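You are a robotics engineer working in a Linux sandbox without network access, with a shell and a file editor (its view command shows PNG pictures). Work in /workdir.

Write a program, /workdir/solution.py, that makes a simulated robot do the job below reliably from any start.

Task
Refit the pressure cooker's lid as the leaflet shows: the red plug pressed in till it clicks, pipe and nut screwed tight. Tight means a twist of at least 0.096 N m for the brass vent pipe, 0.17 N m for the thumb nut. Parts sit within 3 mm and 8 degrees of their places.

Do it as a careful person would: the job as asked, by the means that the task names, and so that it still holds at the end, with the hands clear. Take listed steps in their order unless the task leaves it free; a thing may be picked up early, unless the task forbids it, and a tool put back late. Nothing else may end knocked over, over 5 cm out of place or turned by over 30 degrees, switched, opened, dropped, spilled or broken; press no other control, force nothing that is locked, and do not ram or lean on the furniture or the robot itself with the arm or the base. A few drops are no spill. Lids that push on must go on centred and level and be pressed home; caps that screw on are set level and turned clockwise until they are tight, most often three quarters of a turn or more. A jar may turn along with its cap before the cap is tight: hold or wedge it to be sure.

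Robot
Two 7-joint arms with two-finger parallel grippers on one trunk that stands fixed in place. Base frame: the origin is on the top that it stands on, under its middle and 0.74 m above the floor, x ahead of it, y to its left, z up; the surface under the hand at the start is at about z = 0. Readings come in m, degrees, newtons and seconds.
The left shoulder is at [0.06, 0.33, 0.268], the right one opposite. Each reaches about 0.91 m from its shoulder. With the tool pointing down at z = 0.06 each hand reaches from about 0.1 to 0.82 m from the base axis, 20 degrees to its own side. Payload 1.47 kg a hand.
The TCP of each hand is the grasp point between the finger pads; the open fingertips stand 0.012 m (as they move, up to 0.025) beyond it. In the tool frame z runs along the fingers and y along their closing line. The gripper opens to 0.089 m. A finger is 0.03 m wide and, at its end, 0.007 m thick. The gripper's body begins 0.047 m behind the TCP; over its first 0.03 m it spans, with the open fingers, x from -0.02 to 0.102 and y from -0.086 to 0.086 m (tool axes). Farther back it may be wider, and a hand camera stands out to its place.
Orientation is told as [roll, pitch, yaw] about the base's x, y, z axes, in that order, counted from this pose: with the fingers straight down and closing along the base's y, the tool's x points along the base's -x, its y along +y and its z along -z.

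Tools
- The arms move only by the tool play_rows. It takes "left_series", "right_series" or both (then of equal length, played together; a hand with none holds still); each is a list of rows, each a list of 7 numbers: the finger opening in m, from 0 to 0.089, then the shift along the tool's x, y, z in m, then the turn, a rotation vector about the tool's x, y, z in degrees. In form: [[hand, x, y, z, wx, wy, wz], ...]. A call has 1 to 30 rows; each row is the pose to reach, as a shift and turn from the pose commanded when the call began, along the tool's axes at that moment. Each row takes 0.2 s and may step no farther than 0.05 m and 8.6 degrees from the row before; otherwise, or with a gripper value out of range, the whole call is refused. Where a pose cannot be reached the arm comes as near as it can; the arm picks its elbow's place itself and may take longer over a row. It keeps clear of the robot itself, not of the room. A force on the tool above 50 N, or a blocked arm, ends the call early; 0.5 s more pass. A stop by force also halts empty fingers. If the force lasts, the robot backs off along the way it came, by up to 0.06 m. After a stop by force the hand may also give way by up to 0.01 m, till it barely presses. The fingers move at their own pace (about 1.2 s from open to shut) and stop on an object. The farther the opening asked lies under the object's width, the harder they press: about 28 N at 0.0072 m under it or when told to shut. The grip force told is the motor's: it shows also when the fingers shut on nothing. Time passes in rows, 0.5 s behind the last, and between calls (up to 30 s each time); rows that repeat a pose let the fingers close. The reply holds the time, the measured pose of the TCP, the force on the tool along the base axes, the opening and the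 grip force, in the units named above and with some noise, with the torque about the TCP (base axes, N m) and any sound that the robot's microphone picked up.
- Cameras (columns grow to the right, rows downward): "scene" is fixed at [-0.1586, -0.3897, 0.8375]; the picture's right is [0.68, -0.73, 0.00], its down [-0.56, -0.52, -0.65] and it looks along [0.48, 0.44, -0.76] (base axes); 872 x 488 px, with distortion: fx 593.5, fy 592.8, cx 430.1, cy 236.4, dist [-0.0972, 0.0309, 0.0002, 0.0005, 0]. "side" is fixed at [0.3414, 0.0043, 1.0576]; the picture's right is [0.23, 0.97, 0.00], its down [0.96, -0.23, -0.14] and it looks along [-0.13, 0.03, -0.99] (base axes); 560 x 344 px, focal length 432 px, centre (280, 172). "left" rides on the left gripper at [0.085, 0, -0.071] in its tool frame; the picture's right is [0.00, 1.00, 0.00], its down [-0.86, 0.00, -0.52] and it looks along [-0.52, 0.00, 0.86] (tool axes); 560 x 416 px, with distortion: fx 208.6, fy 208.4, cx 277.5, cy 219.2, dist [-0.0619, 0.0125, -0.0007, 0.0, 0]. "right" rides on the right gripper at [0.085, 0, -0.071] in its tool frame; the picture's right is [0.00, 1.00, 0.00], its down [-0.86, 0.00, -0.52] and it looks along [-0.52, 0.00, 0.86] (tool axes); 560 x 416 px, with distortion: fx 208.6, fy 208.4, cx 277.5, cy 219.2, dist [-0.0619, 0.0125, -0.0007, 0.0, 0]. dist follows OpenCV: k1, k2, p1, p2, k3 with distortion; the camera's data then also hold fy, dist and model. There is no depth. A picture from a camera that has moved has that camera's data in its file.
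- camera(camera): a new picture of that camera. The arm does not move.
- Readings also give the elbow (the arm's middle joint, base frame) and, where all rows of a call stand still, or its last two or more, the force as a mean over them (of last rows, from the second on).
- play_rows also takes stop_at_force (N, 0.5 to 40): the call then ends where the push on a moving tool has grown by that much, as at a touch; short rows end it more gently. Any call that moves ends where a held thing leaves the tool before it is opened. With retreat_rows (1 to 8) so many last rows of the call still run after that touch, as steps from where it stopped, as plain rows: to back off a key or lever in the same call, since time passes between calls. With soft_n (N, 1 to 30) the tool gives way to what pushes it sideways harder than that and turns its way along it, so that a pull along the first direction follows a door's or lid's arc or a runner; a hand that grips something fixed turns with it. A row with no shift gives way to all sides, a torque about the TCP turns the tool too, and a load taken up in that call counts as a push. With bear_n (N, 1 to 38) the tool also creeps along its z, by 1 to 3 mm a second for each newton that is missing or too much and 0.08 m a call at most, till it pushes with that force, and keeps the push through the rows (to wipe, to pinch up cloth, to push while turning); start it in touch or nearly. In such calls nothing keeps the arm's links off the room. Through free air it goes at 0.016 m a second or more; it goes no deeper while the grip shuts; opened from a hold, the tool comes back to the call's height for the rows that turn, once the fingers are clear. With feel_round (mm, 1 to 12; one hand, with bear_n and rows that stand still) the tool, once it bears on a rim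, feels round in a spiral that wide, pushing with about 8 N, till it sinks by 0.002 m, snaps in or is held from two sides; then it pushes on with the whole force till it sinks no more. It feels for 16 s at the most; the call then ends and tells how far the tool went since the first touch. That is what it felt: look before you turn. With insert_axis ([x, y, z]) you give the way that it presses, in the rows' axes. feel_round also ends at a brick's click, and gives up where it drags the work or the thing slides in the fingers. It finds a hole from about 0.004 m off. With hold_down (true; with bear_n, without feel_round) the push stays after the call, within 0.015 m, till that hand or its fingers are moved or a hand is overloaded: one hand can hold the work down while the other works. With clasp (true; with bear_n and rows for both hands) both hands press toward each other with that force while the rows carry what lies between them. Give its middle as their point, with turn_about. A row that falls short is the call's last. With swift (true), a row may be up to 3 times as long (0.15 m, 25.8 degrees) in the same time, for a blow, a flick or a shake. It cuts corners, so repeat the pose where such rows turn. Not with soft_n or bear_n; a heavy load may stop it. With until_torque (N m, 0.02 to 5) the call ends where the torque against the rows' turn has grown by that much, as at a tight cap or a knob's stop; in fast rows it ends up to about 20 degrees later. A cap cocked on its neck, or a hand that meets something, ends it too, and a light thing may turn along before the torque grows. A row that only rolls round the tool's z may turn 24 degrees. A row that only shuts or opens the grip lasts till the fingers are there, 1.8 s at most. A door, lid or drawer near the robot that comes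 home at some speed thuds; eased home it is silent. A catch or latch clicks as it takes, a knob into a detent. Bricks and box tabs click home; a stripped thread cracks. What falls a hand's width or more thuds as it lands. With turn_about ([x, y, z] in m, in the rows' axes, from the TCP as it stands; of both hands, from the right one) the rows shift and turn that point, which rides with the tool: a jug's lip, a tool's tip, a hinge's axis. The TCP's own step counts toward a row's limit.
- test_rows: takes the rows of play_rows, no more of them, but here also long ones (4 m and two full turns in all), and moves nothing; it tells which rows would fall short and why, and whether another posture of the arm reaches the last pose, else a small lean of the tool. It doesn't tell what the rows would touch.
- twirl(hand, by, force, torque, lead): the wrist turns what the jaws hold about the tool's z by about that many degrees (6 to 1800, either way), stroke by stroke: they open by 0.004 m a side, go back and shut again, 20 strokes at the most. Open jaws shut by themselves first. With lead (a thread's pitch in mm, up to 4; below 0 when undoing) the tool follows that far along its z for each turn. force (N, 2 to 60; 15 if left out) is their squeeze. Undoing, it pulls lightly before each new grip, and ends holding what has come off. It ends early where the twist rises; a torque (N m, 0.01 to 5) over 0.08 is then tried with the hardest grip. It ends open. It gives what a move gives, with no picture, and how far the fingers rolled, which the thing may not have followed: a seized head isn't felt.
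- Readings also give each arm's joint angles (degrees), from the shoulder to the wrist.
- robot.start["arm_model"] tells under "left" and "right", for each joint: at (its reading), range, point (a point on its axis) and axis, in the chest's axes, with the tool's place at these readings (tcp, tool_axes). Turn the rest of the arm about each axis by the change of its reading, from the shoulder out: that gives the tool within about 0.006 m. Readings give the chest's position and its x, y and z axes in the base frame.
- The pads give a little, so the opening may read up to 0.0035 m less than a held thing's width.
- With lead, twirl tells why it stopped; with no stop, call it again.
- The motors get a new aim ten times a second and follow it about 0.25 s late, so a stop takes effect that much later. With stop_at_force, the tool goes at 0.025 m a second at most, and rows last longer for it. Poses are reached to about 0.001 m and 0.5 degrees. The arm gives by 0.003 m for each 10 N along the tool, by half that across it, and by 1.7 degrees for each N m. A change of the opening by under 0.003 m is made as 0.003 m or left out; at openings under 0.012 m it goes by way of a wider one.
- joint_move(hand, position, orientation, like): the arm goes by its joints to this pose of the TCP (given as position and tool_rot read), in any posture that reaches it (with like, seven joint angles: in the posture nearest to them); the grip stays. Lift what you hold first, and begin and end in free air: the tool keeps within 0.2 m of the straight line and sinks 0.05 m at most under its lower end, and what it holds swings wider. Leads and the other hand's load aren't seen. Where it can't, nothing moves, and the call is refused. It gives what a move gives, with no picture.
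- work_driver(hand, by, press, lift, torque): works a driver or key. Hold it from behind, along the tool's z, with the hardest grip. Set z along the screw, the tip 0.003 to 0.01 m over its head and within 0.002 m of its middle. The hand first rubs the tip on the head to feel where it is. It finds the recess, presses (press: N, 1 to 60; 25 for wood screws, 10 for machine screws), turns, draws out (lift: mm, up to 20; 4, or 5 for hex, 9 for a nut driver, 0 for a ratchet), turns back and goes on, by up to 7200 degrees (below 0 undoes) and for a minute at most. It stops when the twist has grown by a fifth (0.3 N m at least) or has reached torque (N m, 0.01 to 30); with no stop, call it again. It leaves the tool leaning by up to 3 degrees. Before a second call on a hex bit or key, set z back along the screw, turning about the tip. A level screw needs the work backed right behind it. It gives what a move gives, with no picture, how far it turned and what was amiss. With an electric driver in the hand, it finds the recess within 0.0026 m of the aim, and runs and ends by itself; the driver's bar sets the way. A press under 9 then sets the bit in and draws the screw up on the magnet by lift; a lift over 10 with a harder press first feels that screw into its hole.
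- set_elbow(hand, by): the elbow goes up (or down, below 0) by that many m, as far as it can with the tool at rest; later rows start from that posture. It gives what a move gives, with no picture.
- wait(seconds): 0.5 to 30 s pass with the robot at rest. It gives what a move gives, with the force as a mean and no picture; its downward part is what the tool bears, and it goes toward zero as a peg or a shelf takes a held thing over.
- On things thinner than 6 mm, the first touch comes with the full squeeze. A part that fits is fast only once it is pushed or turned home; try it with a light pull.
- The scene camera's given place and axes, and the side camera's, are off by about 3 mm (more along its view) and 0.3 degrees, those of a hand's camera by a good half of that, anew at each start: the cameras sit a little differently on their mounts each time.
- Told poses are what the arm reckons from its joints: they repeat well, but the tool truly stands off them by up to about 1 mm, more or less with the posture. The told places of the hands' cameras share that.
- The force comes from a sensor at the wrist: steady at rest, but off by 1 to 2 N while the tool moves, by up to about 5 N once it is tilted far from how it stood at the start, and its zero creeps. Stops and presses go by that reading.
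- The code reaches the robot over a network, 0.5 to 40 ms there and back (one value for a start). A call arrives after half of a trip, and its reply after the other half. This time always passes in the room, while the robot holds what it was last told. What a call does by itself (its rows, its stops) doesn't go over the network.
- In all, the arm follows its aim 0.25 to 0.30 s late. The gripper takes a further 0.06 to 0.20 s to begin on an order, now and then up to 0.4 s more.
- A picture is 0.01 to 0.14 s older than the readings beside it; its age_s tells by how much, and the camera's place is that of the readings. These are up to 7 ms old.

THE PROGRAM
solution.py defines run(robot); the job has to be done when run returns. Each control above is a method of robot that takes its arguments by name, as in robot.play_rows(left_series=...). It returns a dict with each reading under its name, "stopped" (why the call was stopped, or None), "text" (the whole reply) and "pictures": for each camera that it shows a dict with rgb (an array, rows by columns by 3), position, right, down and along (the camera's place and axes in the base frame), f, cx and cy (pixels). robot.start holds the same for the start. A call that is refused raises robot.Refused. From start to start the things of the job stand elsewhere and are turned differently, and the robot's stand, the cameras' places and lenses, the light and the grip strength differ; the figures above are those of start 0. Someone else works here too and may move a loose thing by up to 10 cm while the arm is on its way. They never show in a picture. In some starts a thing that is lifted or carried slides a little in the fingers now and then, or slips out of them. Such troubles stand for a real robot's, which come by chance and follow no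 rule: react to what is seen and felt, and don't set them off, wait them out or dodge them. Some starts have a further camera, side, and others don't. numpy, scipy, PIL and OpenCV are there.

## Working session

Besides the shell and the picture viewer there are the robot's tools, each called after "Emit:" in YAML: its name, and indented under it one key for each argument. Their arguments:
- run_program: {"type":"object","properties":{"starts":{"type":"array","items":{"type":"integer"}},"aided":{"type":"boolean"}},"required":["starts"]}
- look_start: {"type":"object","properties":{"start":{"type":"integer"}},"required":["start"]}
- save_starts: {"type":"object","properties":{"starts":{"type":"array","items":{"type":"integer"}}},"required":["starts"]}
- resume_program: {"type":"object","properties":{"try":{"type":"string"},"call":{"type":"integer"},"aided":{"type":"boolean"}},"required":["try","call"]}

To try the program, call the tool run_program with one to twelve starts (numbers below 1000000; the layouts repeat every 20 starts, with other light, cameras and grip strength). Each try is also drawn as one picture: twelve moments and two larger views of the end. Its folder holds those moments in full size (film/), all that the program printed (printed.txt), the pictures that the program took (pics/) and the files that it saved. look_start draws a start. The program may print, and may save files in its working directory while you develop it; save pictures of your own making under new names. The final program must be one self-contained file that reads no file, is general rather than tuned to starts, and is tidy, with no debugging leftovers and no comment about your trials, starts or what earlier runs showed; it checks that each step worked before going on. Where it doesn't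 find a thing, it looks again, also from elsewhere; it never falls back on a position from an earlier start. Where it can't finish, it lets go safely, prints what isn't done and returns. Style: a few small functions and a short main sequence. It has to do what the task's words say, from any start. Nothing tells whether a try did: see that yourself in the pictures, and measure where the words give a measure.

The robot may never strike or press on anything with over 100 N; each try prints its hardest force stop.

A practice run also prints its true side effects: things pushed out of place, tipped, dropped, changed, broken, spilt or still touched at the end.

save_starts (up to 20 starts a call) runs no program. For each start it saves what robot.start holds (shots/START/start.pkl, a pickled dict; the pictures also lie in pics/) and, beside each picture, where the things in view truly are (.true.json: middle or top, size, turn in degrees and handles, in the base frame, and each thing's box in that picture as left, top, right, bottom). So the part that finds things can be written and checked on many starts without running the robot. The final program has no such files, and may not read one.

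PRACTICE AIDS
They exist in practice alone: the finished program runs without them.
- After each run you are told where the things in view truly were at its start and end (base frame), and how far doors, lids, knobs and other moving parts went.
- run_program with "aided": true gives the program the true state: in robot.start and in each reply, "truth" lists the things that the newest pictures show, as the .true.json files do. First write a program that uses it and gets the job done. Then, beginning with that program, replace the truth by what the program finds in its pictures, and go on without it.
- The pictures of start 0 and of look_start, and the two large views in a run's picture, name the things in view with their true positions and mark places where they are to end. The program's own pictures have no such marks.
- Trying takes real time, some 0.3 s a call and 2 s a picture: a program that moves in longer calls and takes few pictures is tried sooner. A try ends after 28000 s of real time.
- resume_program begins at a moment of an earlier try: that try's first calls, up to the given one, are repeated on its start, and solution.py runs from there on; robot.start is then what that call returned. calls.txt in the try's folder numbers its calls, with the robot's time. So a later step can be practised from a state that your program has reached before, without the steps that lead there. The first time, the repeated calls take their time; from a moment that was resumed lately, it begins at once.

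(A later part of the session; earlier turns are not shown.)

```bash
cd /workdir && cat p3.py
```

```text
# -------------------------------------------------------------------- table

CELL = 0.0025
GROUND = level_grid(np.arange(-0.2, 0.8, CELL), np.arange(-0.75, 0.75, CELL), 0)
SURE = 0.5      # the score from which a thing counts as found


def post(x, y, radius, top):
    return ring(x, y, top, radius, 16)[:, 0]


TRUNK = [post(0, 0, 0.057, 0.07), post(0, 0, 0.02, 1)]
BRACKET = box((-0.13, 0.077), (-0.026, 0.026), (0.113, 0.113))
BEHIND_ARMS = (GROUND[..., 0] < 0.03) & (np.abs(GROUND[..., 1]) > 0.3)


def cells(points):
    index = ((points[..., :2] - GROUND[0, 0, :2]) / CELL).round().astype(np.int32)
    return tuple(np.moveaxis(np.clip(index, 0, np.subtract(GROUND.shape[:2], 1)), -1, 0))


def disk(radius):
    return cv2.getStructuringElement(cv2.MORPH_ELLIPSE, (2 * round(radius / CELL) + 1,) * 2)


def footprint(points, margin=0):
    hull = cv2.convexHull(np.stack(cells(points)[::-1], -1).astype(np.int32))
    return cv2.dilate(cv2.fillConvexPoly(np.zeros(GROUND.shape[:2], np.uint8), hull, 1), disk(margin)) > 0


class Table:
    """Where the top is bare, where the things are and which are on the lid by now."""

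    def __init__(self, hands):
        self.hands, self.bare = hands, np.zeros(GROUND.shape[:2], bool)
        self.columns = TRUNK + [post(*hand.base, 0.068, 0.07) for hand in hands]
        self.things, self.seated, self.met = {}, [], set()
        self.used = []      # spots on which parts were put down
        self.lid = Lid(self.seated)
        self.shapes = {**SHAPES, 'lid': self.lid}

    def seat(self, name):
        return self.lid.seat(name, self.things['lid'])

    def outlines(self, *without):
        """The solids of all known things but these, of the lid's bosses and of the robot, as points."""
        poses, solids = dict(self.things), list(self.columns)
        if 'lid' in poses:
            poses.update({name: self.seat(name) for name in self.seated})
            solids += [placed(marks[:, 0] + self.lid.foot, poses['lid']) for marks in self.lid.posts]
        return solids + [placed(points, pose) for name, pose in poses.items() if name not in without
                         for points, _ in self.shapes[name].solids]

    def learn(self, views, afresh=False):
        if afresh:
            self.bare[:], self.met = False, set()
        for view in views:
            self.bare |= view.sample('table', GROUND)[0] > 0.6

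    def beyond(self):
        """How far each cell lies behind the front of the leaflet or the wall."""
        covered = cv2.morphologyEx(np.uint8(~self.bare), cv2.MORPH_CLOSE, disk(0.005))
        covered = cv2.morphologyEx(covered, cv2.MORPH_OPEN, disk(0.022)) * (GROUND[..., 0] > 0.3)
        labels = ndimage.label(covered)[0]
        return CELL * np.cumsum(np.maximum.accumulate(labels == labels[-1, 0]), axis=0)

    def heights(self, without=None):
        behind = self.beyond()
        front = GROUND[np.argmax(behind[:, np.abs(GROUND[0, :, 1]) < 0.3] > 0, axis=0).min(), 0, 0]
        clutter = cv2.morphologyEx(np.uint8(~self.bare), cv2.MORPH_OPEN, disk(CELL))
        heights = np.maximum(0.02 * clutter, np.minimum(0.01 * (behind > 0) + 1.5 * behind, 0.28))
        heights[GROUND[..., 0] > front + 0.19] = 1
        for points in self.outlines(without) + [BRACKET]:
            heights = np.maximum(heights, footprint(points) * points[:, 2].max())
        return heights.astype(np.float32)

    def floor(self, name, spots):
        """The height on which a thing would rest at these spots."""
        if name == 'lid':
            return 0
        return LID_TOP * (np.linalg.norm(spots[..., :2] - self.things['lid'][:2], axis=-1) < 0.074)

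    def likely_spots(self, name, views):
        """Where the views show patches of a thing's colours and size that nothing else explains."""
        shape = self.shapes[name]
        allowed = cv2.erode(np.uint8(footprint(GROUND[self.bare])), disk(0.02)) > 0
        allowed &= ((self.beyond() == 0) | (name == 'lid')) & ~BEHIND_ARMS
        for points in self.outlines(name, 'lid'):
            allowed &= ~footprint(points, 0.004)
        grid = GROUND[::2, ::2].copy()
        levels = [shape.height / 2] + [1.7 * shape.radius] * (name in ('nut', 'weight'))
        for colour, level in product(shape.colours, levels):
            grid[..., 2] = self.floor(name, grid) + level
            share, in_sight = np.sum([view.sample(colour, grid) for view in views], axis=0)
            votes, scale = share / (in_sight + 0.5), (shape.radius + shape.size / 4) / (3 * CELL)
            blobs = ndimage.gaussian_filter(votes, 0.7 * scale) - ndimage.gaussian_filter(votes, 2 * scale)
            blobs *= (blobs == ndimage.maximum_filter(blobs, 5)) * allowed[::2, ::2]
            yield from grid.reshape(-1, 3)[np.argsort(-blobs, axis=None)[:4], :2]

    def find(self, name, views):
        """Look for a thing where it was last seen, then all over; true if it was found."""
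        shape, last = self.shapes[name], self.things.pop(name, None)
        score, pose = 0, None
        if last is not None:
            score, pose = measure(shape, views, last[:2], last[2] - shape.rest(last[4]), last[3:])
        if score < SURE + 0.1:
            score, pose = best_of([(score, pose)] + [
                measure(shape, views, spot, self.floor(name, spot), (0, 90 * (name == 'pipe')))
                for spot in self.likely_spots(name, views)])
        if score >= SURE:
            self.things[name] = pose
            self.bare |= footprint(placed(shape.points, pose), 0 if name in self.met else 0.012)
            self.met.add(name)
        elif name == 'lid' and last is not None:
            self.things[name] = last
        return score >= SURE

    def check_seats(self, views):
        """Count the pin or the weight as loose again if the views do not show it in its seat."""
        for name, colour in (('pin', 'gold'), ('weight', 'black')):
            head = raised(self.seat(name), 0.005)[None, None, :3]
            share, in_sight = np.sum([view.sample(colour, head) for view in views], axis=0)
            if name in self.seated and share < 0.3 * in_sight:
                print(f'The {name} has left its seat.')
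                self.seated.remove(name)

    def taker(self, hand, name):
        """The hand that is to seat a part: this one, unless only the other can work there."""
        seat = self.seat('nut' if name == 'handle' else name)
        return max(self.hands, key=lambda other: (other.serves(seat), other is hand))

    def free_spots(self, hand, name):
        """Places where this hand could put a part down for its taker, the best first."""
        heights = self.heights(name)
        heights[footprint(placed(SHAPES['handle'].points, self.seat('handle')))] += 0.03
        room, headroom = (CELL * ndimage.distance_transform_edt(heights <= z)[::12, ::12] for z in (0, 0.068))
        spots = GROUND[::12, ::12, :2]
        away = lambda point: np.linalg.norm(spots - point[:2], axis=2)
        cost = (away(self.things['lid']) + 0.5 * away(self.things.get(name, hand.pose))
                + 2 * np.abs(away(self.taker(hand, name).base) - 0.33) + 2 * np.maximum(away(hand.base) - 0.55, 0)
                + sum(0.03 * (away(spot) < 0.05) for spot in self.used)
                + 8 * np.maximum(0.05 + SHAPES[name].size / 2 - room, 0) + 4 * np.maximum(0.15 - headroom, 0))
        usable = room > 0.015 + SHAPES[name].size / 2
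        return spots[usable][np.argsort(cost[usable])]


# ----------------------------------------------------------------- planning

HOVER = 0.075       # how far back from a grip the hand looks at the part
TIPPED = 105        # the pitch at which an upside-down part is let go, to fall on its side
NECK = -0.05        # where along the handle it is held to be seated
LEANS = [(0, 0), (0, 0.008), (0, -0.008), (0, 0.0125), (0, -0.0125),      # lean and shift of a grip
         (20, -0.008), (35, -0.008), (50, -0.008), (-20, 0.008), (-35, 0.008)]
THIN_ENDS = {'plug': [(-0.019, 0.0094)], 'pin': [(-0.019, 0.006)], 'pipe': [(0.0195, 0.006), (-0.0265, 0.008)]}
# A part's way to a goal: the grip, the part's width there, the fingers' opening, the part's pose before
# and after they shut. In a seat, the wrist's stroke for screwing; on the table, the hand to take it on.
Move = namedtuple('Move', 'grip width gap rest part goal stroke taker', defaults=[None, 0, None])


class Space:
    """Tells where a hand has room."""

    def __init__(self, heights):
        self.levels = [cv2.dilate(heights, disk(margin)) for margin in (0.0025, 0.005, 0.01, 0.02)]

    def above(self, points, poses, level, by):
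        points = np.concatenate([placed(points, pose) for pose in poses])
        return np.all(points[:, 2] > self.levels[level][cells(points)] + by)

    def room(self, poses, gap):
        """0 if the hand would touch something, up to 4 with ample room."""
        if not self.above(HAND_BODY, poses, 2, 0.008):
            return 0
        fingers = np.concatenate(finger_boxes(gap))
        return sum(self.above(fingers, poses, level, 0.001) for level in range(4))

    def route(self, hand, start, end, gap, load=None):
        """Legs up, across and down again, as low as is safe; None if there is no way."""
        points = np.concatenate([HAND_BODY, *finger_boxes(gap)] + ([] if load is None else [load]))
        for draw, height in product((0, 0.8), np.arange(0.13, 0.38, 0.04)):
            up, over = (np.r_[pose[:2], max(pose[2], height), pose[3:]] for pose in (start, end))
            across = hand.swing(up, over, draw)
            if self.above(points, across, 2, 0.018):
                legs = [steps(start, up), across, steps(over, end)]
                if self.room(legs[2], gap):
                    return [leg for leg, a, b in zip(legs, (start, up, over), (up, over, end)) if np.any(a != b)]


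def opening(width):
    return max(width, 0.012) + 0.014


def hover(grip):
    return shifted(grip, [0, 0, HOVER])


def holds(name, pose, centred):
    """Ways to hold a part: the fingers' middle on it, their yaws to it and the width that they span."""
    shape, width = SHAPES[name], PARTS[name].width
    if name == 'handle':
        spans = [(NECK, width)] + [(x, 0.031) for x in (0, -0.025, 0.04) if not centred]
        return [([x, 0, 0], (0, 180), span) for x, span in spans]
    if pose[4] != 90:
        return [([0, 0, 0], range(0, 360, 15 if centred else 30), width)]
    widest = np.mean(max(shape.barrels)[1:])
    return ([([0, 0, widest], (0, 180), width), ([0, 0, 0], (90, 270), shape.height)]
            + [([0, 0, z], (0, 180), span) for z, span in THIN_ENDS.get(name, [])])


def plain_grips(name, pose, centred=False, skews=(0,)):
    """Grips across a part as it rests: upright and centred, or also leaning and shifted.
    Fingers that are set askew turn the part as they shut."""
    floor, moves = pose[2] - SHAPES[name].rest(pose[4]), []
    bite = PARTS[name].bite if pose[4] == 0 else 0.003
    for (point, yaws, width), skew in product(holds(name, pose, centred), skews):
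        pivot = shifted(pose, point)
        part = carried(pose, pivot, turned(pivot, skew))
        gaps = opening(width) + np.array([0.022] if skew else [0, -0.008])
        for yaw, (lean, shift) in product(yaws, LEANS[:1] if centred or width < 0.01 else LEANS):
            level = floor + max(bite, 0.003 + 0.007 * abs(np.sin(np.radians(lean))))
            grip = shifted(np.r_[pivot[:2], level, part[3] + yaw, lean], [shift, 0, TIP])
            moves += [Move(grip, width, gap, pose, part) for gap in gaps]
    return moves


def corner_grip(name, pose, x, z, lean, width):
    """A leaning grip with the fingers' low corner at a point given in the part's frame."""
    corner = np.r_[placed([x, 0, z], pose), pose[3], lean]
    return Move(shifted(corner, [-0.015, 0, TIP]), width, opening(width), pose, pose)


def righting_grips(name, pose):
    """Grips on the top end of a lying part, from which the hand can stand it on its foot."""
    shape = SHAPES[name]
    along, lean, width = (0.035, 50, 0.006) if name == 'pipe' else (0.0175, 59, PARTS[name].width)
    return [corner_grip(name, pose, shape.radius - 0.002, along - shape.height / 2, lean, width)]


def tipping_grips(name, pose):
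    """Grips on an upside-down part, from which the hand can lay it on its side."""
    low = SHAPES[name].height / 2 - 0.002
    return [corner_grip(name, turned(pose, by), -0.002, low, 55, PARTS[name].width) for by in range(0, 360, 20)]


def next_grips(name, pose):
    """The grips that bring a part a step nearer to its seat."""
    return {0: partial(plain_grips, centred=True), 90: righting_grips, 180: tipping_grips}[pose[4]](name, pose)


def seat_goals(table, hand, name, move):
    """Ways to hold the part in its seat; for a screw, with the stroke that the wrist has there."""
    seat = raised(table.seat(name), PARTS[name].proud)
    if name == 'handle':
        return [move._replace(goal=seat)]
    facing = lambda twist: np.r_[seat[:3], hand.bearing(seat) + 180 + twist - move.grip[3] + move.part[3], 0]
    strokes = (180, 120, 72) if PARTS[name].torque else (0,)
    return [move._replace(goal=facing(middle + stroke / 2), stroke=stroke)
            for stroke in strokes for middle in (0, 30, -30, 60, -60, 90, -90)]


def resting_goals(table, hand, name, move, pitch):
    """Ways to put the part down on a free spot, with the hand or a lying part crosswise to the arm."""
    taker = table.taker(hand, name)
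    for spot, twist in product(table.free_spots(hand, name)[:60], (90, -90)):
        yaw = hand.bearing(spot) + 180 + twist - (move.grip[3] - move.part[3]) * (pitch != 90)
        goal = np.r_[spot, SHAPES[name].rest(pitch), yaw, pitch]
        tips = placed([[-0.015, 0, -TIP], [0.015, 0, -TIP]], carried(move.grip, move.part, goal))
        yield move._replace(goal=raised(goal, max(0.002 - tips[:, 2].min(), 0)), taker=taker)


def at_rest(name, goal):
    """How a part will rest once it is let go at a goal over the table."""
    pitch = 90 if goal[4] == TIPPED else goal[4]
    return np.r_[goal[:2], SHAPES[name].rest(pitch), goal[3], pitch]


def held_points(name, move):
    return (placed(SHAPES[name].points, move.part) - move.grip[:3]) @ axes(move.grip)


def slid(name, move, by):
    """The move after the part has slid in the fingers: down by so many mm, or the handle by so many degrees."""
    if name != 'handle':
        return move._replace(grip=raised(move.grip, by / 1000))
    pivot = shifted(move.part, [NECK, 0, 0.0015])
    return move._replace(grip=carried(move.grip, pivot, pivot - [0, 0, 0, 0, by]))


def held_face(name, move, pose):
    """Points on the held part's upper face between the fingers, with the hand at a pose."""
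    shape = SHAPES[name]
    middle, length = (NECK, 0.033) if name == 'handle' else (0, shape.radius + 0.002)
    strip = level_grid(np.arange(-length, length, 0.0004), np.linspace(-0.6, 0.6, 25) * shape.radius,
                       max(shape.barrels)[2])
    frame = np.r_[placed([middle, 0, 0], move.part), move.grip[3], 0]
    return placed(strip, carried(frame, move.grip, pose))


def delivery(space, hand, name, move, start):
    """Legs that bring a held part from start into its goal, or None."""
    down = hand.wound(carried(move.grip, move.part, move.goal))
    turn = steps(down, turned(down, -move.stroke))
    if not (hand.at_ease(down) and hand.at_ease(turn[-1])):
        return None
    over = raised(down, HOVER)
    if not space.room(turn + steps(down, over, 0.02) + steps(down, hover(down), 0.02), opening(move.width)):
        return None
    if move.taker and not ranked(space, move.taker, next_grips(name, at_rest(name, move.goal))):
        return None
    legs = space.route(hand, start, over, move.width, held_points(name, move))
    return None if legs is None else legs + [steps(over, down), turn]


def ranked(space, hand, moves):
    """Of these grips, the best with room for each way to hold the hand; the very best first."""
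    found = []
    for move in moves:
        grip = hand.wound(move.grip)
        room = hand.at_ease(grip) and space.room(steps(hover(grip), grip, 0.015), move.gap)
        if room:
            cost = ((0, 2, 1, 0.3, 0)[room] + abs(hand.twist(grip)) / 150 + abs(grip[4]) / 25
                    + 140 * (opening(move.width) - move.gap) + 20 * np.linalg.norm(grip[:2] - move.part[:2]))
            found.append((cost, move._replace(grip=grip)))
    best = {}
    for _, move in sorted(found, key=lambda entry: entry[0]):
        best.setdefault((*move.grip[3:].round(), move.width), move)
    return list(best.values())


def first_goal(space, hand, name, moves, start, legs=()):
    """The first of these moves that the arm can carry out from start, after the given legs."""
    ways = ((move, delivery(space, hand, name, move, start)) for move in moves)
    for move, way in islice(filter(lambda entry: entry[1], ways), 10):
        if hand.can_follow([*legs, *way]):
            return move


def reachable(space, hand, moves):
    """Those of these grips that the arm can get to, each with the legs there and back up."""
    for move in moves:
        start = hover(move.grip)
        legs = space.route(hand, hand.pose, start, move.gap)
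        if legs is not None and hand.can_follow(legs + [steps(start, move.grip)]):
            yield move, legs + [steps(start, move.grip), [start]]
```

```bash
cd /workdir && cat p2.py
```

```text
def box(x, y, z, spacing=0.009):
    """Points that fill a box, given by its ranges."""
    ticks = [np.linspace(a, b, int(abs(b - a) / spacing) + 2) for a, b in (x, y, z)]
    return np.array(list(product(*ticks)))


def finger_boxes(gap):
    """Pads and links of both fingers, in the hand's frame (x away from its camera, z up)."""
    g = gap / 2
    one = [box((-0.015, 0.015), (g, g + 0.007), (-TIP, -0.012)),
           box((-0.016, 0.016), (g, g + 0.014), (-0.012, 0.012)),
           box((-0.019, 0.019), (g, g + 0.027), (0.012, 0.035)),
           box((-0.022, 0.022), (0.6 * g, g + 0.044), (0.035, 0.075), 0.02)]
    return one + [points * [1, -1, 1] for points in one]


HAND_BODY = np.concatenate([box((-0.042, 0.042), (-0.066, 0.066), (0.075, 0.17), 0.025),
                            box((-0.108, -0.04), (-0.018, 0.018), (0.062, 0.11), 0.02),
                            box((0.04, 0.06), (-0.024, 0.024), (0.082, 0.13), 0.025),
                            box((-0.05, 0.05), (-0.05, 0.05), (0.17, 0.31), 0.035)])


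# ------------------------------------------------------------------- things

def ring(x, y, z, radius, count):
    """A level circle as edge pieces: each a point and one a little farther along."""
    angle = np.linspace(0, 2 * np.pi, count, endpoint=False)[:, None] + [0, 0.01]
    return np.stack([x + radius * np.cos(angle), y + radius * np.sin(angle), z + 0 * angle], -1)


def polyline(corners, z, spacing=0.003):
    """A level line through these corners, as edge pieces."""
    pieces = []
    for a, b in zip(corners, corners[1:]):
        a, b = np.r_[a, z], np.r_[b, z]
        share = np.linspace(0, 1, int(np.linalg.norm(b - a) / spacing) + 3)[1:-1, None] + [0, 0.001]
        pieces.append(a + share[..., None] * (b - a))
    return np.concatenate(pieces)


def barrel_edges(radius, low, high, eye):
    """The edges of a cylinder about z that show to an eye."""
    near, far = (high, low) if eye[2] > (low + high) / 2 else (low, high)
    facing = np.arctan2(eye[1], eye[0])
    limb = np.arccos(min(radius / np.hypot(*eye[:2]), 0.99))
    at = lambda a, z: np.stack(np.broadcast_arrays(radius * np.cos(a), radius * np.sin(a), z), -1)
    heights = np.linspace(low, high, 7)[1:-1, None] + [0, 0.0001]
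    return np.concatenate([ring(0, 0, near, radius, 28),
                           at(facing + np.linspace(-limb, limb, 10)[:, None] + [0, 0.01], far),
                           at(facing - limb, heights), at(facing + limb, heights)])


class Shape:
    """A round thing's form about its own middle.

    barrels: (radius, from, to, colour), with heights from the foot.
    """
    # Pitches of rest, each with the yaws to try; and turns that only the edges tell apart.
    attitudes = [(0, [0]), (90, range(-90, 90, 15)), (90, range(90, 270, 15)), (180, [0])]
    facings = ()

    def __init__(self, height, barrels):
        self.height, self.colours = height, sorted({colour for *_, colour in barrels})
        self.foot = np.array([0, 0, -height / 2])
        self.barrels = [(r, a - height / 2, b - height / 2) for r, a, b, _ in barrels]
        self.solids = [(np.r_[ring(0, 0, a, r, 16), ring(0, 0, b, r, 16)][:, 0] + self.foot, colour)
                       for r, a, b, colour in barrels]

    points = property(lambda self: np.concatenate([points for points, _ in self.solids]))
    size = property(lambda self: np.ptp(self.points, axis=0).max())
    radius = property(lambda self: self.points[:, 1].max())

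    def rest(self, pitch):
        """Height of the middle over what it stands or lies on."""
        return np.abs(axes([0, 0, 0, 0, pitch])[2]) @ [self.radius, 0, self.height / 2]

    def edges(self, pose, eye):
        """Edge pieces in the base frame; those that the thing itself hides have no length."""
        eye = (eye - pose[:3]) @ axes(pose)
        pieces = np.concatenate([barrel_edges(*barrel, eye) for barrel in self.barrels])
        rays = pieces[:, :1] + np.outer([0.001, 0.002, 0.004, 0.007, 0.011, 0.016], eye / np.linalg.norm(eye))
        out, z = np.hypot(rays[..., 0], rays[..., 1]), rays[..., 2]
        hidden = np.any([(out < r - 0.0005) & (a < z) & (z < b) for r, a, b in self.barrels], axis=(0, 2))
        pieces[hidden, 1] = pieces[hidden, 0]
        return placed(pieces, pose)


class Handle(Shape):
    attitudes = [(0, range(-90, 90, 5))]
    facings = (0, 180)

    def __init__(self):
        super().__init__(0.016, [(0.0165, 0, 0.016, 'dull')])
        half = [(-0.0815, 0.014), (-0.0285, 0.014), (0.066, 0.0165), (0.076, 0.0135), (0.0815, 0.006)]
        outline = half + [(x, -y) for x, y in half[::-1]] + half[:1]
        self.solids = [(np.concatenate([polyline(outline, z, 0.01)[:, 0] for z in (-0.008, 0.008)]), 'dull')]
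        self.marks = np.concatenate([polyline(outline, 0.008)]
                                    + [ring(x, 0, 0.008, 0.0037, 20) for x in (-0.0705, -0.0435)])

    def edges(self, pose, eye):
        return placed(self.marks, pose)


# seat: the part's foot on the lid. proud: how much higher it sits before it is pressed or screwed.
# depth: how far it goes into or onto its seat. bite: the fingertips' height over its foot.
Part = namedtuple('Part', 'seat proud depth width bite torque', defaults=[0])
PARTS = {
    'plug': Part((-0.036, -0.03, 0.028), 0.001, 0.008, 0.018, 0.0095),
    'pin': Part((-0.036, 0.03, 0.027), 0, 0.009, 0.013, 0.0115),
    'pipe': Part((0, 0, 0.028), 0.005, 0.008, 0.0186, 0.0115, 0.096),
    'weight': Part((0, 0, 0.05), 0, 0.015, 0.029, 0.015),
    'handle': Part((0.1135, 0, 0.03), 0, 0.03, 0.028, 0.003),
    'nut': Part((0.07, 0, 0.046), 0.006, 0.014, 0.025, 0.003, 0.17),
}
SHAPES = {
    'plug': Shape(0.019, [(0.0047, 0.0012, 0.008, 'red'), (0.009, 0.008, 0.0178, 'red')]),
    'pin': Shape(0.021, [(0.003, 0.0005, 0.009, 'bright'), (0.0065, 0.009, 0.0205, 'gold')]),
    'pipe': Shape(0.037, [(0.004, 0.0005, 0.0095, 'gold'), (0.0093, 0.0095, 0.0205, 'gold'),
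                          (0.003, 0.0205, 0.037, 'gold')]),
    'weight': Shape(0.032, [(0.004, 0, 0.015, 'bright'), (0.013, 0, 0.015, 'bright'),
                            (0.0143, 0.015, 0.0276, 'black'), (0.0108, 0.0276, 0.032, 'dull')]),
    'handle': Handle(),
    'nut': Shape(0.014, [(0.0037, 0, 0.014, 'bright'), (0.0125, 0, 0.014, 'bright')]),
}
STUD = Shape(0.012, [(0.003, 0, 0.012, 'bright')])
LID_TOP = 0.0265


class Lid(Shape):
    """The lid, with the parts that are seated on it by now."""
    attitudes = [(0, [0])]
    facings = np.arange(-180, 180, 1.5)
    bare_seats = {
        'plug': ring(-0.036, -0.03, 0.036, 0.011, 24), 'pin': ring(-0.036, 0.03, 0.036, 0.008, 24),
        'pipe': ring(0, 0, 0.036, 0.011, 24),
        'handle': polyline([(0.0345, -0.0135), (0.088, -0.0135), (0.088, 0.0135), (0.0345, 0.0135),
                            (0.0345, -0.0135)], 0.03)}
    posts = [ring(0.043, 0, 0.044, 0.003, 8), ring(0.07, 0, 0.06, 0.003, 8), *bare_seats.values()]

    def __init__(self, seated):
        super().__init__(LID_TOP, [(0.09, 0, 0.012, 'grey'), (0.074, 0.012, LID_TOP, 'grey')])
        self.rims = np.r_[ring(0, 0, 0.012, 0.09, 90), ring(0, 0, LID_TOP, 0.074, 90)]
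        self.seated = seated

    def seat(self, name, pose):
        return shifted(pose, PARTS[name].seat + self.foot - SHAPES[name].foot)

    def stud(self, pose):
        return shifted(pose, (0.07, 0, 0.054) + self.foot)

    def edges(self, pose, eye):
        pieces = [placed(self.rims + self.foot, pose), STUD.edges(self.stud(pose), eye)]
        for name, marks in self.bare_seats.items():
            if name not in self.seated:
                pieces.append(placed(marks + self.foot, pose))
            elif name != 'pipe':
                droop = np.array([0, 0, -0.0022, 0, 5]) * (name == 'handle')
                pieces.append(SHAPES[name].edges(self.seat(name, pose) + droop, eye))
        return np.concatenate(pieces)


# ------------------------------------------------------------------- vision

GLOSSY = ('grey', 'dull', 'bright')     # only the upper side shows these; the rest mirrors the table


def ramp(value, zero, one):
    return np.clip((value - zero) / (one - zero), 0, 1).astype(np.float32)


def colour_masks(rgb):
    """How much each pixel shows each colour, judged against the blue table."""
    light = np.log(cv2.GaussianBlur(rgb.astype(np.float32), (0, 0), 0.6) + 6)
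    blue = light[..., 2] - light[..., 0]
    table = np.median(light[blue > np.percentile(blue, 88) - 0.15], axis=0)
    red, green, blue = np.moveaxis(light - table, 2, 0)
    warm, reddish = ramp(red - blue, 0.55, 0.85), ramp(red - green, 0.7, 0.95)
    bare = ramp(red - blue, 0.3, 0.15)
    grey = (1 - bare) * (1 - warm)
    return {'table': bare, 'grey': grey, 'red': reddish,
            'gold': warm * (1 - reddish) * ramp(green - blue, 0.2, 0.8),
            'dull': grey * ramp(green, 0.4, 0.15), 'bright': grey * ramp(green, -0.85, -0.45),
            'black': np.maximum(grey * ramp(green, -0.05, -0.35), ramp(green, -0.7, -1) * (1 - warm))}


class View:
    """A picture from a hand's camera, without what the hidden solids cover."""

    def __init__(self, picture, mount, hidden=()):
        self.picture = picture
        self.mounted(mount)
        self.image = cv2.GaussianBlur(np.sqrt(picture['rgb'].astype(np.float32)), (0, 0), 0.6)
        self.masks = colour_masks(picture['rgb'])
        self.open = np.ones(self.image.shape[:2], np.float32)
        self.open[int(0.88 * len(self.open)):] = 0
        for points in hidden:
            hull = cv2.convexHull(self.pixels(points).round().astype(np.int32))
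            cv2.fillConvexPoly(self.open, hull, 0)
            cv2.polylines(self.open, [hull], True, 0, 3)

    def mounted(self, mount):
        """Correct the camera's told place by a shift and a turn along its own axes."""
        u, _, v = np.linalg.svd(np.transpose([self.picture[axis] for axis in CAMERA_AXES]))
        self.eye = self.picture['position'] + u @ v @ mount[:3]
        self.axes = u @ v @ Rotation.from_rotvec(mount[3:]).as_matrix()

    def pixels(self, points):
        lens = self.picture
        k1, k2, p1, p2, k3 = lens.get('dist', np.zeros(5))
        seen = (points - self.eye) @ self.axes
        x, y = np.moveaxis(np.clip(seen[..., :2] / np.maximum(seen[..., 2:], 1e-3), -2.5, 2.5), -1, 0)
        r = x * x + y * y
        scale = 1 + r * (k1 + r * (k2 + r * k3))
        return np.stack([lens['cx'] + lens['f'] * (x * scale + 2 * p1 * x * y + p2 * (r + 2 * x * x)),
                         lens['cy'] + lens.get('fy', lens['f']) * (y * scale + p1 * (r + 2 * y * y)
                                                                   + 2 * p2 * x * y)], -1)

    def sample(self, colour, points):
        """The colour's share at these points, and whether they are in sight."""
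        where = self.pixels(points).astype(np.float32)
        in_sight = cv2.remap(self.open, where, None, cv2.INTER_LINEAR)
        return cv2.remap(self.masks[colour], where, None, cv2.INTER_LINEAR) * in_sight, in_sight

    def pattern(self, grid):
        """How the picture changes along the first axis of a grid of points, as a unit vector."""
        patch = cv2.remap(self.image, self.pixels(grid).astype(np.float32), None, cv2.INTER_CUBIC)
        change = np.gradient(patch, axis=0).ravel()
        return change / np.linalg.norm(change)

    def edges(self, pieces, reach):
        """For each edge piece: its normal, where along it the picture's edge lies, how clear
        that is, and whether the piece is in sight."""
        ends = self.pixels(pieces)
        normal = (ends[:, 1] - ends[:, 0])[:, ::-1] * [1, -1]
        normal /= np.linalg.norm(normal, axis=1)[:, None] + 1e-12
        across = np.arange(-reach - 1, reach + 1.1, 0.25)
        where = (ends[:, :1] + across[:, None] * normal[:, None]).astype(np.float32)
        profile = cv2.remap(self.image, where, None, cv2.INTER_CUBIC, borderMode=cv2.BORDER_REPLICATE)
        step = np.linalg.norm(profile[:, 4:] - profile[:, :-4], axis=2)
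        before, here, after, across = step[:, :-2], step[:, 1:-1], step[:, 2:], across[3:-3]
        peaks = here * (here >= before) * (here > after)
        best = np.arange(len(ends)), np.argmax(peaks * np.exp(-(across / reach) ** 2), axis=1)
        fine = (before - after)[best] / ((before + after - 2 * here)[best] - 1e-6)
        offset = across[best[1]] + np.clip(fine / 8, -0.25, 0.25)
        in_sight = cv2.remap(self.open, where, None, cv2.INTER_NEAREST).min(axis=1)
        clearness = np.minimum(peaks[best] / 0.6, 1) * in_sight
        return normal, np.sum(normal * ends[:, 0], axis=1) + offset, clearness, in_sight


def level_grid(xs, ys, z):
    return np.stack(np.broadcast_arrays(xs[:, None], ys, z), -1)


def stencils(shape, pose, view, cell, size=64):
    """Weights, by colour, that favour the thing's colours inside its outline and not around it."""
    layers = {colour: np.zeros((size, size), np.uint8) for colour in shape.colours + ['any']}
    fill = lambda colour, corners, value: cv2.fillConvexPoly(layers[colour], cv2.convexHull(corners),
                                                             value, cv2.LINE_AA, 4)
    solids = [(placed(points, pose), colour) for points, colour in shape.solids]
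    for points, colour in sorted(solids, key=lambda solid: -np.linalg.norm(solid[0].mean(0) - view.eye).round(5)):
        rays = points - view.eye
        flat = ((view.eye + rays * (pose[2] - view.eye[2]) / rays[:, 2:] - pose[:3]) / cell)[:, 1::-1]
        flat = (16 * (flat + size // 2)).astype(np.int32)
        for other in layers:
            fill(other, flat, 255 * (other == 'any'))
        fill(colour, flat[points[:, 2] > points[:, 2].mean() - (0.0001 if colour in GLOSSY else 1)], 255)
        if colour in GLOSSY and pose[4] == 90:
            outward = (points - view.eye) @ axes(pose)[:, 2] * np.repeat([-1, 1], len(points) // 2)
            if np.any(outward < 0):
                fill(colour, flat[outward < 0], 0)
    whole, weights, area = layers.pop('any'), {}, 1
    for colour, layer in layers.items():
        inside = sum(cv2.erode(layer, np.ones((2, 2)), anchor=(k, k)) / 2 for k in (0, 1))
        around = cv2.dilate(whole, cv2.getStructuringElement(cv2.MORPH_ELLIPSE, (7, 7))) - whole
        around = around * (cv2.dilate(layer, np.ones((11, 11))) > 0)
        weights[colour] = inside - around * (inside.sum() / max(around.sum(), 1))
        area += inside.sum()
    return {colour: np.float32(weight / area) for colour, weight in weights.items()}


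def match(shape, views, spot, floor, pitch, yaws):
    """The score (up to 1) and pose of the best fit of a thing's outline near a spot."""
    cell = (1.15 * shape.size + 0.05) / 64
    span, z = np.arange(-44, 44) * cell, floor + shape.rest(pitch)
    grid = level_grid(spot[0] + span, spot[1] + span, z)
    patches = {(view, colour): view.sample(colour, grid)[0] for view in views for colour in shape.colours}
    found = []
    for yaw in yaws:
        pose = np.r_[spot, z, yaw, pitch]
        scores = sum(cv2.matchTemplate(patches[view, colour], weights, cv2.TM_CCORR)
                     for view in views for colour, weights in stencils(shape, pose, view, cell).items())
        pose[:2] += (np.array(np.unravel_index(scores.argmax(), scores.shape)) - 12) * cell
        found.append((scores.max() / len(views), pose))
    return best_of(found)


def best_of(found):
    return max(found, key=lambda entry: entry[0], default=(0, None))


def fit_edges(views, edges_for, start, reaches=(5, 3, 2, 1.5, 1.2), stiffness=0):
    """Fit parameters so that edges_for(parameters, view) lie on the pictures' edges.
    The stiffness holds parameters toward zero."""
    pixels = lambda x: np.concatenate([view.pixels(edges_for(x, view)[:, 0]) for view in views])
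    x = np.array(start, float)
    for reach in reaches:
        normal, at, weight, _ = map(np.concatenate, zip(*(view.edges(edges_for(x, view), reach) for view in views)))
        here, step = pixels(x), 0 * x
        motion = np.stack([(pixels(x + nudge) - here) / 1e-6 for nudge in 1e-6 * np.eye(len(x))], -1)
        slopes, miss = np.einsum('ni,nip->np', normal, motion), at - np.sum(normal * here, axis=1)
        damping = np.diag(1e-5 * np.sum(motion ** 2, axis=(0, 1)) + 1e-6 + stiffness)
        for _ in range(10):
            trusted = slopes.T * weight ** 2 / (1 + (4 * (miss - slopes @ step) / reach) ** 2)
            step = np.linalg.solve(trusted @ slopes + damping, trusted @ miss - stiffness * x)
        x += step
    return x


def agreement(shape, pose, views):
    """The share of a thing's edges that the pictures show where the pose has them."""
    shares = []
    for view in views:
        pieces = shape.edges(pose, view.eye)
        normal, at, weight, in_sight = view.edges(pieces, 2)
        miss = np.sum(normal * view.pixels(pieces[:, 0]), axis=1) - at
        shares.append(np.mean((weight * np.exp(-miss ** 2) + 0.4 * (1 - in_sight))[normal.any(axis=1)]))
    return np.mean(shares)


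def refine(shape, views, pose, within=180):
    """The pose fitted to the pictures' edges; for lid and handle also the way they point, within an angle."""
    turns = len(shape.facings) or pose[4] == 90
    posed = lambda x: np.array([x[0], x[1], pose[2], x[2] if turns else pose[3], pose[4]])
    fit = lambda x: posed(fit_edges(views, lambda x, view: shape.edges(posed(x), view.eye), x[[0, 1, 3]]))
    quality = lambda guess: agreement(shape, guess, views)
    centred = fit(pose)
    guesses = sorted((turned(centred, by) for by in shape.facings if abs(by) <= within), key=quality)[-2:]
    return max(map(fit, guesses), key=quality, default=centred)


def measure(shape, views, spot, floor, likely):
    """How well (up to 1) and in which pose the pictures show a thing near a spot.
    Where they leave it open, the likely yaw and pitch decide."""
    away = lambda view: np.linalg.norm(view.eye[:2] - spot) / view.eye[2]
    sees = lambda view: away(view) < 2 and view.sample('table', np.array([[[*spot, floor + 0.01]]]))[1][0, 0] > 0.5
    views, found = sorted(filter(sees, views), key=away)[:4], []
    for pitch, yaws in shape.attitudes if views else []:
        score, pose = match(shape, views, spot, floor, pitch, likely[0] + np.array(yaws))
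        if score > 0.3:
            pose = refine(shape, views[:3], pose)
            doubt = 0.03 * (pitch != likely[1]) + 0.01 * (yaws[0] > 0 or pitch > 90)
            found.append((0.6 * score + 0.4 * agreement(shape, pose, views[:3]) - doubt, pose))
    return best_of(found)


def offset(shape, view, pose, frame, reach):
    """How far a thing is off a pose, along the x and y of a frame and within this reach of each."""
    posed = lambda x: np.r_[pose[:3] + axes(frame)[:, :2] @ x, pose[3:]]
    start = max(product(*(np.arange(-most, most + 1e-6, 0.0008) for most in reach)),
                key=lambda x: agreement(shape, posed(x), [view]))
    return fit_edges([view], lambda x, view: shape.edges(posed(x), view.eye), start, (2, 1.5))


def measure_mount(shape, views, pose):
    """How the camera truly sits on the hand, and a thing's pose, from views of it from several sides."""
    posed = lambda x: np.array([x[0], x[1], pose[2], x[2], 0])

    def edges_for(x, view):
        view.mounted(x[3:])
        return shape.edges(posed(x), view.eye)
    x = fit_edges(views, edges_for, np.r_[pose[[0, 1, 3]], np.zeros(6)], (8, 5, 3, 2, 1.5, 1.2),
                  np.r_[np.zeros(6), np.full(3, 1e4)])
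    return x[3:], posed(x)
```

```bash
cd /workdir && cat dbg.py lg.sh; cat runs/033_start46/printed.txt | head -30; grep -n "Setback\|SETBACK\|out of reach" runs/033_start46/log.txt | head -5
```

```text
# ---- development only
import pickle as _pk, time as _tm, traceback as _tb, functools as _ft
np.set_printoptions(precision=4, suppress=True, linewidth=200)
_S = {'truth': {}, 'views': [], 'calls': 0, 't': 0, 'tests': 0}
_SHORT = {'small cooker lid': 'lid', 'yellow pressure pin': 'pin', 'valve weight': 'weight', 'black lid handle': 'handle',
          'red safety plug': 'plug', 'brass vent pipe': 'pipe', 'thumb nut': 'nut', 'leaflet': 'leaflet', 'valve board': 'board'}
def _f(v):
    if isinstance(v, np.ndarray) and v.shape == (5,): return '[%.1f %.1f %.1f %.1f %.0f]' % (*(v[:3] * 1e3), *v[3:])
    if isinstance(v, Hand): return v.name[0].upper()
    if isinstance(v, Move): return 'Move(grip%s w%.0f/%.0f goal%s %d)' % (_f(v.grip), v.width * 1e3, v.gap * 1e3, _f(v.goal), v.stroke)
    if isinstance(v, tuple): return '(' + ' '.join(map(_f, v)) + ')'
    if isinstance(v, (float, np.floating)): return '%.4f' % v
    if isinstance(v, (list, View, dict)): return type(v).__name__
    return str(v)
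def _tr(n):
    t = _S['truth'].get(n)
    return '' if not t else '<%s %.0f %.0f f%.0f y%.0f t%.0f>' % (n, t['centre'][0] * 1e3, t['centre'][1] * 1e3, t['foot_top_z'][0] * 1e3, t['yaw'], t['tilt'])
_L = []
def _log(*a): _L.append(' '.join(map(str, ('c%d t%.0f' % (_S['calls'], _S['t']), *a))))
class _Robot:
    def __init__(s, r): s.r = r; s.start = r.start; s.Refused = r.Refused
    def __getattr__(s, k):
        def call(**kw):
            _S['calls'] += 1
            try: r = getattr(s.r, k)(**kw)
            except s.r.Refused as e:
                _log('REFUSED', k, str(e)[:150]); raise
            _S['t'] = r.get('time', _S['t'])
            if k == 'test_rows':
                _S['tests'] += 1
                if 'every row' not in r['text']: _log('  test:', r['text'][:130].replace('\n', ' '))
            if k == 'camera':
                _S['now'] = {_SHORT[t['name']]: t for t in r.get('truth') or []}; _S['truth'].update(_S['now'])
            _S['w'] = (r.get('left_finger_gap'), r.get('right_finger_gap'))
            if r.get('heard'): _log('HEARD', r['heard'])
            opts = {a: b for a, b in kw.items() if 'series' not in a}
            if k == 'play_rows' and (r['stopped'] or 'bear_n' in opts):
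                h = 'left' if 'left_series' in kw else 'right'
                _log('    ', opts, (np.array(r[h + '_position']) * 1e3).round(1), r[h + '_tool_rot'][2], 'F', r[h + '_wrist_force'], 'Mz', r[h + '_moment'][2], 'gap', r[h + '_finger_gap'], (r['stopped'] or '').replace('stopped in row', 'r').replace(' (%s hand)' % h, '')[:40])
            return r
        return call
def _wrap(cls, name, extra=lambda *a: '', n=9):
    fn = getattr(cls, name)
    def w(self, *a, **k):
        out = fn(self, *a, **k)
        _log(name, *map(_f, a[:n]), '->', _f(out), extra(self, *a))
        return out
    setattr(cls, name, w)
_view = Job.view
def _record(self, hand, picture, **more):
    _S['views'].append(dict(call=_S['calls'], hand=hand.name, picture={k: x for k, x in picture.items()}, pose=hand.pose, width=hand.width, mount=hand.mount,
                            load=hand.load, truth=_S.get('now'), things=dict(self.table.things), seated=list(self.table.seated), held=getattr(self,'held',None) and (self.held[1], tuple(self.held[2][:7])), **more))
def _v(self, hand, picture=None):
    v = _view(self, hand, picture)
    _record(self, hand, v.picture)
    return v
Job.view = _v
_measure = measure
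def measure(*a):
    out = _measure(*a); _S.setdefault('scores', []).append(round(float(out[0]), 2)); return out
_wrap(Table, 'find', lambda s, n, v: '%s %s %s' % (_f(s.things.get(n)), _tr(n), _S.pop('scores', '')))
_wrap(Job, 'sight_lid', lambda s, h, v: '%s %s agree %.2f' % (_f(s.table.things['lid']), _tr('lid'), _S['ag']))
_agreement = agreement
def agreement(*a):
    _S['ag'] = _agreement(*a); return _S['ag']
_wrap(Job, 'calibrate', lambda s, h: '%s %s %s' % (h.mount, _f(s.table.things['lid']), _tr('lid')))
_wrap(Job, 'plan')
_wrap(Job, 'pick', lambda s, h, n, m: 'w %.4f' % h.width, 2)
_wrap(Job, 'put_down', n=0)
_sh = Job.seated_hand
def _shw(self, move): _S['slide'] = (move.grip - self.held[2].grip)[[2, 4]] * [1e3, 1]; return _sh(self, move)
Job.seated_hand = _shw
_wrap(Job, 'aim', lambda s: _tr(s.held[1]) + _f(carried(s.held[2].part, s.held[2].grip, s.held[0].pose)) + ' off %s slide %s' % ((_S['off'] * 1e3).round(1), _S['slide'].round(1)))
_pic = Hand.picture
def _picw(self): _S['pic'] = _pic(self); return _S['pic']
Hand.picture = _picw
_nh = Job.note_hold
def _nhw(self):
    before = self.held[2]; _nh(self); _record(self, self.held[0], _S['pic'], ref=tuple(before[:7]))
Job.note_hold = _nhw
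_ph = Job.present_hold
def _phw(self):
    out = _ph(self); _record(self, self.held[0], _S['pic'], over=True); return out
Job.present_hold = _phw
_wrap(Job, 'turn_back', lambda s: _f(s.table.things['lid']))
_wrap(Job, 'insert', lambda s, d: _f(s.held[0].pose))
_ho = offset
def offset(*a):
    out = _ho(*a)
    if a[0] is STUD: _log('stud', (out * 1e3).round(1)); return out
    _S['off'] = out
    return out
_wrap(Job, 'touch'); _wrap(Job, 'tighten'); _wrap(Job, 'fit')
_init = Setback.__init__
def _si(self, *a): _log('SETBACK', *a, _S.get('w')); _S.setdefault('sb', []).append('c%d %s' % (_S['calls'], a[0])); _init(self, *a)
Setback.__init__ = _si
_run = run
def run(robot):
    t0 = _tm.time()
    try: _run(_Robot(robot))
    except Exception: print(_tb.format_exc()[-1500:]); _S.setdefault('sb', []).append('CRASH')
    open('log.txt', 'w').write('\n'.join(_L) + '\n')
    _pk.dump(_S['views'], open('views.pkl', 'wb'))
    print('END calls %d tests %d t %.0f real %.0f' % (_S['calls'], _S['tests'], _S['t'], _tm.time() - t0), 'cpu %.0f' % _tm.process_time())
#!/bin/bash
# lg.sh RUN [from] [n]: compact log
awk -v f=${2:-0} '{c=substr($1,2)+0} c>=f' runs/$1/log.txt | grep -v "  test:\|until_torque\|find [a-z]* dict -> True.*\[0.[6-9][0-9]*\]$" | sed 's/the commanded pose.*one//; s/r [0-9]*: the force on.*//; s/Move(grip/(/; s/ -> None//' | cut -c1-${W:-190} | head -${3:-60}
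Setback: the left hand did not get through: out of reach
Setback: the left hand did not get through: out of reach
Setback: the left hand did not get through: out of reach
Setback: the left hand did not get through: out of reach
Setback: the left hand did not get through: out of reach
Setback: the left hand did not get through: out of reach
Setback: the left hand did not get through: out of reach
Setback: the left hand did not get through: out of reach
Setback: the left hand did not get through: out of reach
Setback: the left hand did not get through: out of reach
Setback: the left hand did not get through: out of reach
Setback: the left hand did not get through: out of reach
Setback: the left hand did not get through: out of reach
Setback: the left hand did not get through: out of reach
Setback: the left hand did not get through: out of reach
Setback: the left hand did not get through: out of reach
Setback: the left hand did not get through: out of reach
Setback: the left hand did not get through: out of reach
Setback: the left hand did not get through: out of reach
Setback: the left hand did not get through: out of reach
Not done: handle, nut.
END calls 1488 tests 83 t 2250 real 3328 cpu 176
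82:c326 t484 SETBACK the left hand did not get through: out of reach (0.0281, 0.0888)
91:c388 t575 SETBACK the left hand did not get through: out of reach (0.0281, 0.0888)
101:c446 t663 SETBACK the left hand did not get through: out of reach (0.0281, 0.0888)
111:c504 t750 SETBACK the left hand did not get through: out of reach (0.0281, 0.0888)
120:c562 t839 SETBACK the left hand did not get through: out of reach (0.0281, 0.0888)
```

```bash
cd /workdir && sed -n 72,95p runs/033_start46/log.txt | cut -c1-220; sed -n 318,332p runs/033_start46/calls.txt | cut -c1-300; ls runs/033_start46/
```

```text
c286 t431 sight_lid L View -> True [175.4 -119.7 13.2 -178.4 0] <lid 176 -120 f0 y-179 t0> agree 0.82
c290 t434 aim -> [175.1 -119.2 90.7 104.3 0] <weight 175 -120 f77 y106 t0>[175.3 -120.1 93.2 -75.6 0] off [-0.2 -0.7] slide [0. 0.]
c292 t437      {'stop_at_force': 3} [ 175.1 -119.5   90.8] 104.4 F [-0.1, 0.3, 0.8] Mz 0.01 gap 0.0299 r 6: the force on the tool changed by as
c292 t437 insert [175.1 -119.2 90.7 104.3 0] -> True [175.1 -119.5 90.8 104.4 0]
c297 t443      {'stop_at_force': 2.5} [ 175.9 -119.9  106.5] 104.4 F [-0.3, 0.0, 0.5] Mz 0.0 gap 0.0 r 7: the force on the tool changed by as
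c297 t443 touch L weight -> -0.0005 
c298 t444 fit weight -> None 
c304 t454 plan handle False -> (L Move(grip[409.0 -154.6 28.0 214.1 0] w28/42 goal[62.0 -122.7 38.0 -178.4 0] 0)) 
c311 t467 find handle list -> True [368.3 -181.8 8.0 214.4 0] <handle 369 -182 f0 y-146 t0> [0.88]
c323 t480 pick L handle -> Move(grip[409.3 -152.9 27.9 214.2 0] w28/42 goal[62.0 -122.7 38.0 -178.4 0] 0) w 0.0281
c326 t484 SETBACK the left hand did not get through: out of reach (0.0281, 0.0888)
c333 t492 put_down -> None 
c362 t538 find lid dict -> True [176.0 -119.8 13.2 -178.9 0] <lid 176 -120 f0 y-179 t0> [0.8]
c362 t538 find lid dict -> True [176.0 -119.8 13.2 -178.9 0] <lid 176 -120 f0 y-179 t0> [0.8]
c362 t538 find handle dict -> True [310.3 29.8 8.0 220.0 0] <handle 311 30 f0 y-140 t0> [0.82]
c362 t538 find nut dict -> True [415.3 -63.1 7.0 0.0 0] <nut 415 -62 f0 y9 t0> [0.78]
c367 t550 plan handle False -> (L Move(grip[348.6 61.9 28.0 220.0 0] w28/42 goal[62.5 -121.9 38.0 -178.9 0] 0)) 
c373 t558 find handle list -> True [310.7 29.3 8.0 220.5 0] <handle 311 30 f0 y-140 t0> [0.93]
c385 t571 pick L handle -> Move(grip[349.2 61.7 27.9 220.4 -0] w28/42 goal[62.5 -121.9 38.0 -178.9 0] 0) w 0.0281
c388 t575 SETBACK the left hand did not get through: out of reach (0.0281, 0.0888)
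c393 t582      {'stop_at_force': 4} [348.7  62.1  28.2] -140.0 F [0.0, 0.1, 0.1] Mz -0.01 gap 0.0281 r 4: the force on the tool changed by as
c395 t584 put_down -> None 
c423 t628 find lid dict -> True [175.7 -120.0 13.2 -179.0 0] <lid 176 -120 f0 y-179 t0> [0.79]
c423 t628 find lid dict -> True [175.7 -120.0 13.2 -179.0 0] <lid 176 -120 f0 y-179 t0> [0.79]
318 475.3 s play_rows
319 476.7 s play_rows
320 477.7 s wait
321 477.7 s camera
322 478.5 s play_rows
323 479.6 s play_rows
324 480.6 s play_rows
325 482.7 s play_rows
326 483.5 s play_rows
327 483.6 s test_rows
328 486.6 s play_rows
329 487.3 s play_rows
330 488.3 s play_rows
331 489.8 s play_rows
332 491.0 s play_rows
calls.txt
film
film.png
log.txt
pics
printed.txt
solution.py
views.pkl
```

```bash
cd /workdir && grep -n -B8 -A6 "REFUSED" runs/033_start49/log.txt | cut -c1-220; cat runs/033_start49/printed.txt
```

```text
49-c136 t201   test: right hand would fall short: row 8 (row 8: the arm would meet the other arm; short by 0.006 m and 1.0 degrees; another posture of 
50-c137 t201   test: right hand would fall short: row 8 (row 8: the arm would meet the other arm; short by 0.006 m and 1.0 degrees; another posture of 
51-c138 t201   test: right hand would fall short: row 8 (row 8: the arm would meet the other arm; short by 0.006 m and 1.0 degrees; another posture of 
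52-c139 t201   test: right hand would fall short: row 8 (row 8: the arm would meet the other arm; short by 0.006 m and 1.0 degrees; another posture of 
53-c141 t201   test: right hand would fall short: row 13 (row 13: the arm would meet the other arm; short by 0.046 m and 13.0 degrees; another posture 
54-c142 t201 plan plug False -> (R Move(grip[122.1 147.2 34.5 285.0 0] w18/32 goal[254.3 90.2 38.5 -9.8 0] 0)) 
55-c147 t216 find plug list -> True [122.6 147.8 9.5 0.0 180] <plug 138 190 f0 y103 t0> [0.79]
56-c147 t216 pick R plug -> None w 0.0320
57:c150 t217 REFUSED play_rows row 1 steps farther than a row can; nothing moved
58-c177 t261 find lid dict -> True [285.1 54.3 13.2 -89.4 0] <lid 285 54 f0 y-90 t0> [0.74]
59-c177 t261 find lid dict -> True [285.1 54.3 13.2 -89.3 0] <lid 285 54 f0 y-90 t0> [0.74]
60-c177 t261 find plug dict -> True [120.1 146.2 9.5 0.0 180] <plug 138 190 f0 y103 t0> [0.74]
61-c177 t261 find pipe dict -> True [261.5 385.7 9.3 -14.0 90] <pipe 264 386 f0 y-13 t90> [0.7]
62-c177 t261 find pin dict -> True [165.8 21.4 10.5 0.0 0] <pin 166 21 f0 y6 t0> [0.65]
63-c177 t261 find handle dict -> True [265.8 -207.9 8.0 265.8 0] <handle 266 -208 f0 y-94 t0> [0.78]
Setback: the left hand did not get through: stopped in row 1 (left hand): the held thing left the tool; the commanded pose is now the measured one
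Setback: row 1 steps farther than a row can; nothing moved
Setback: the left hand did not get through: stopped in row 2 (left hand): the held thing left the tool; the commanded pose is now the measured one
The lid is refitted.
END calls 748 tests 61 t 1178 real 2195 cpu 74
```

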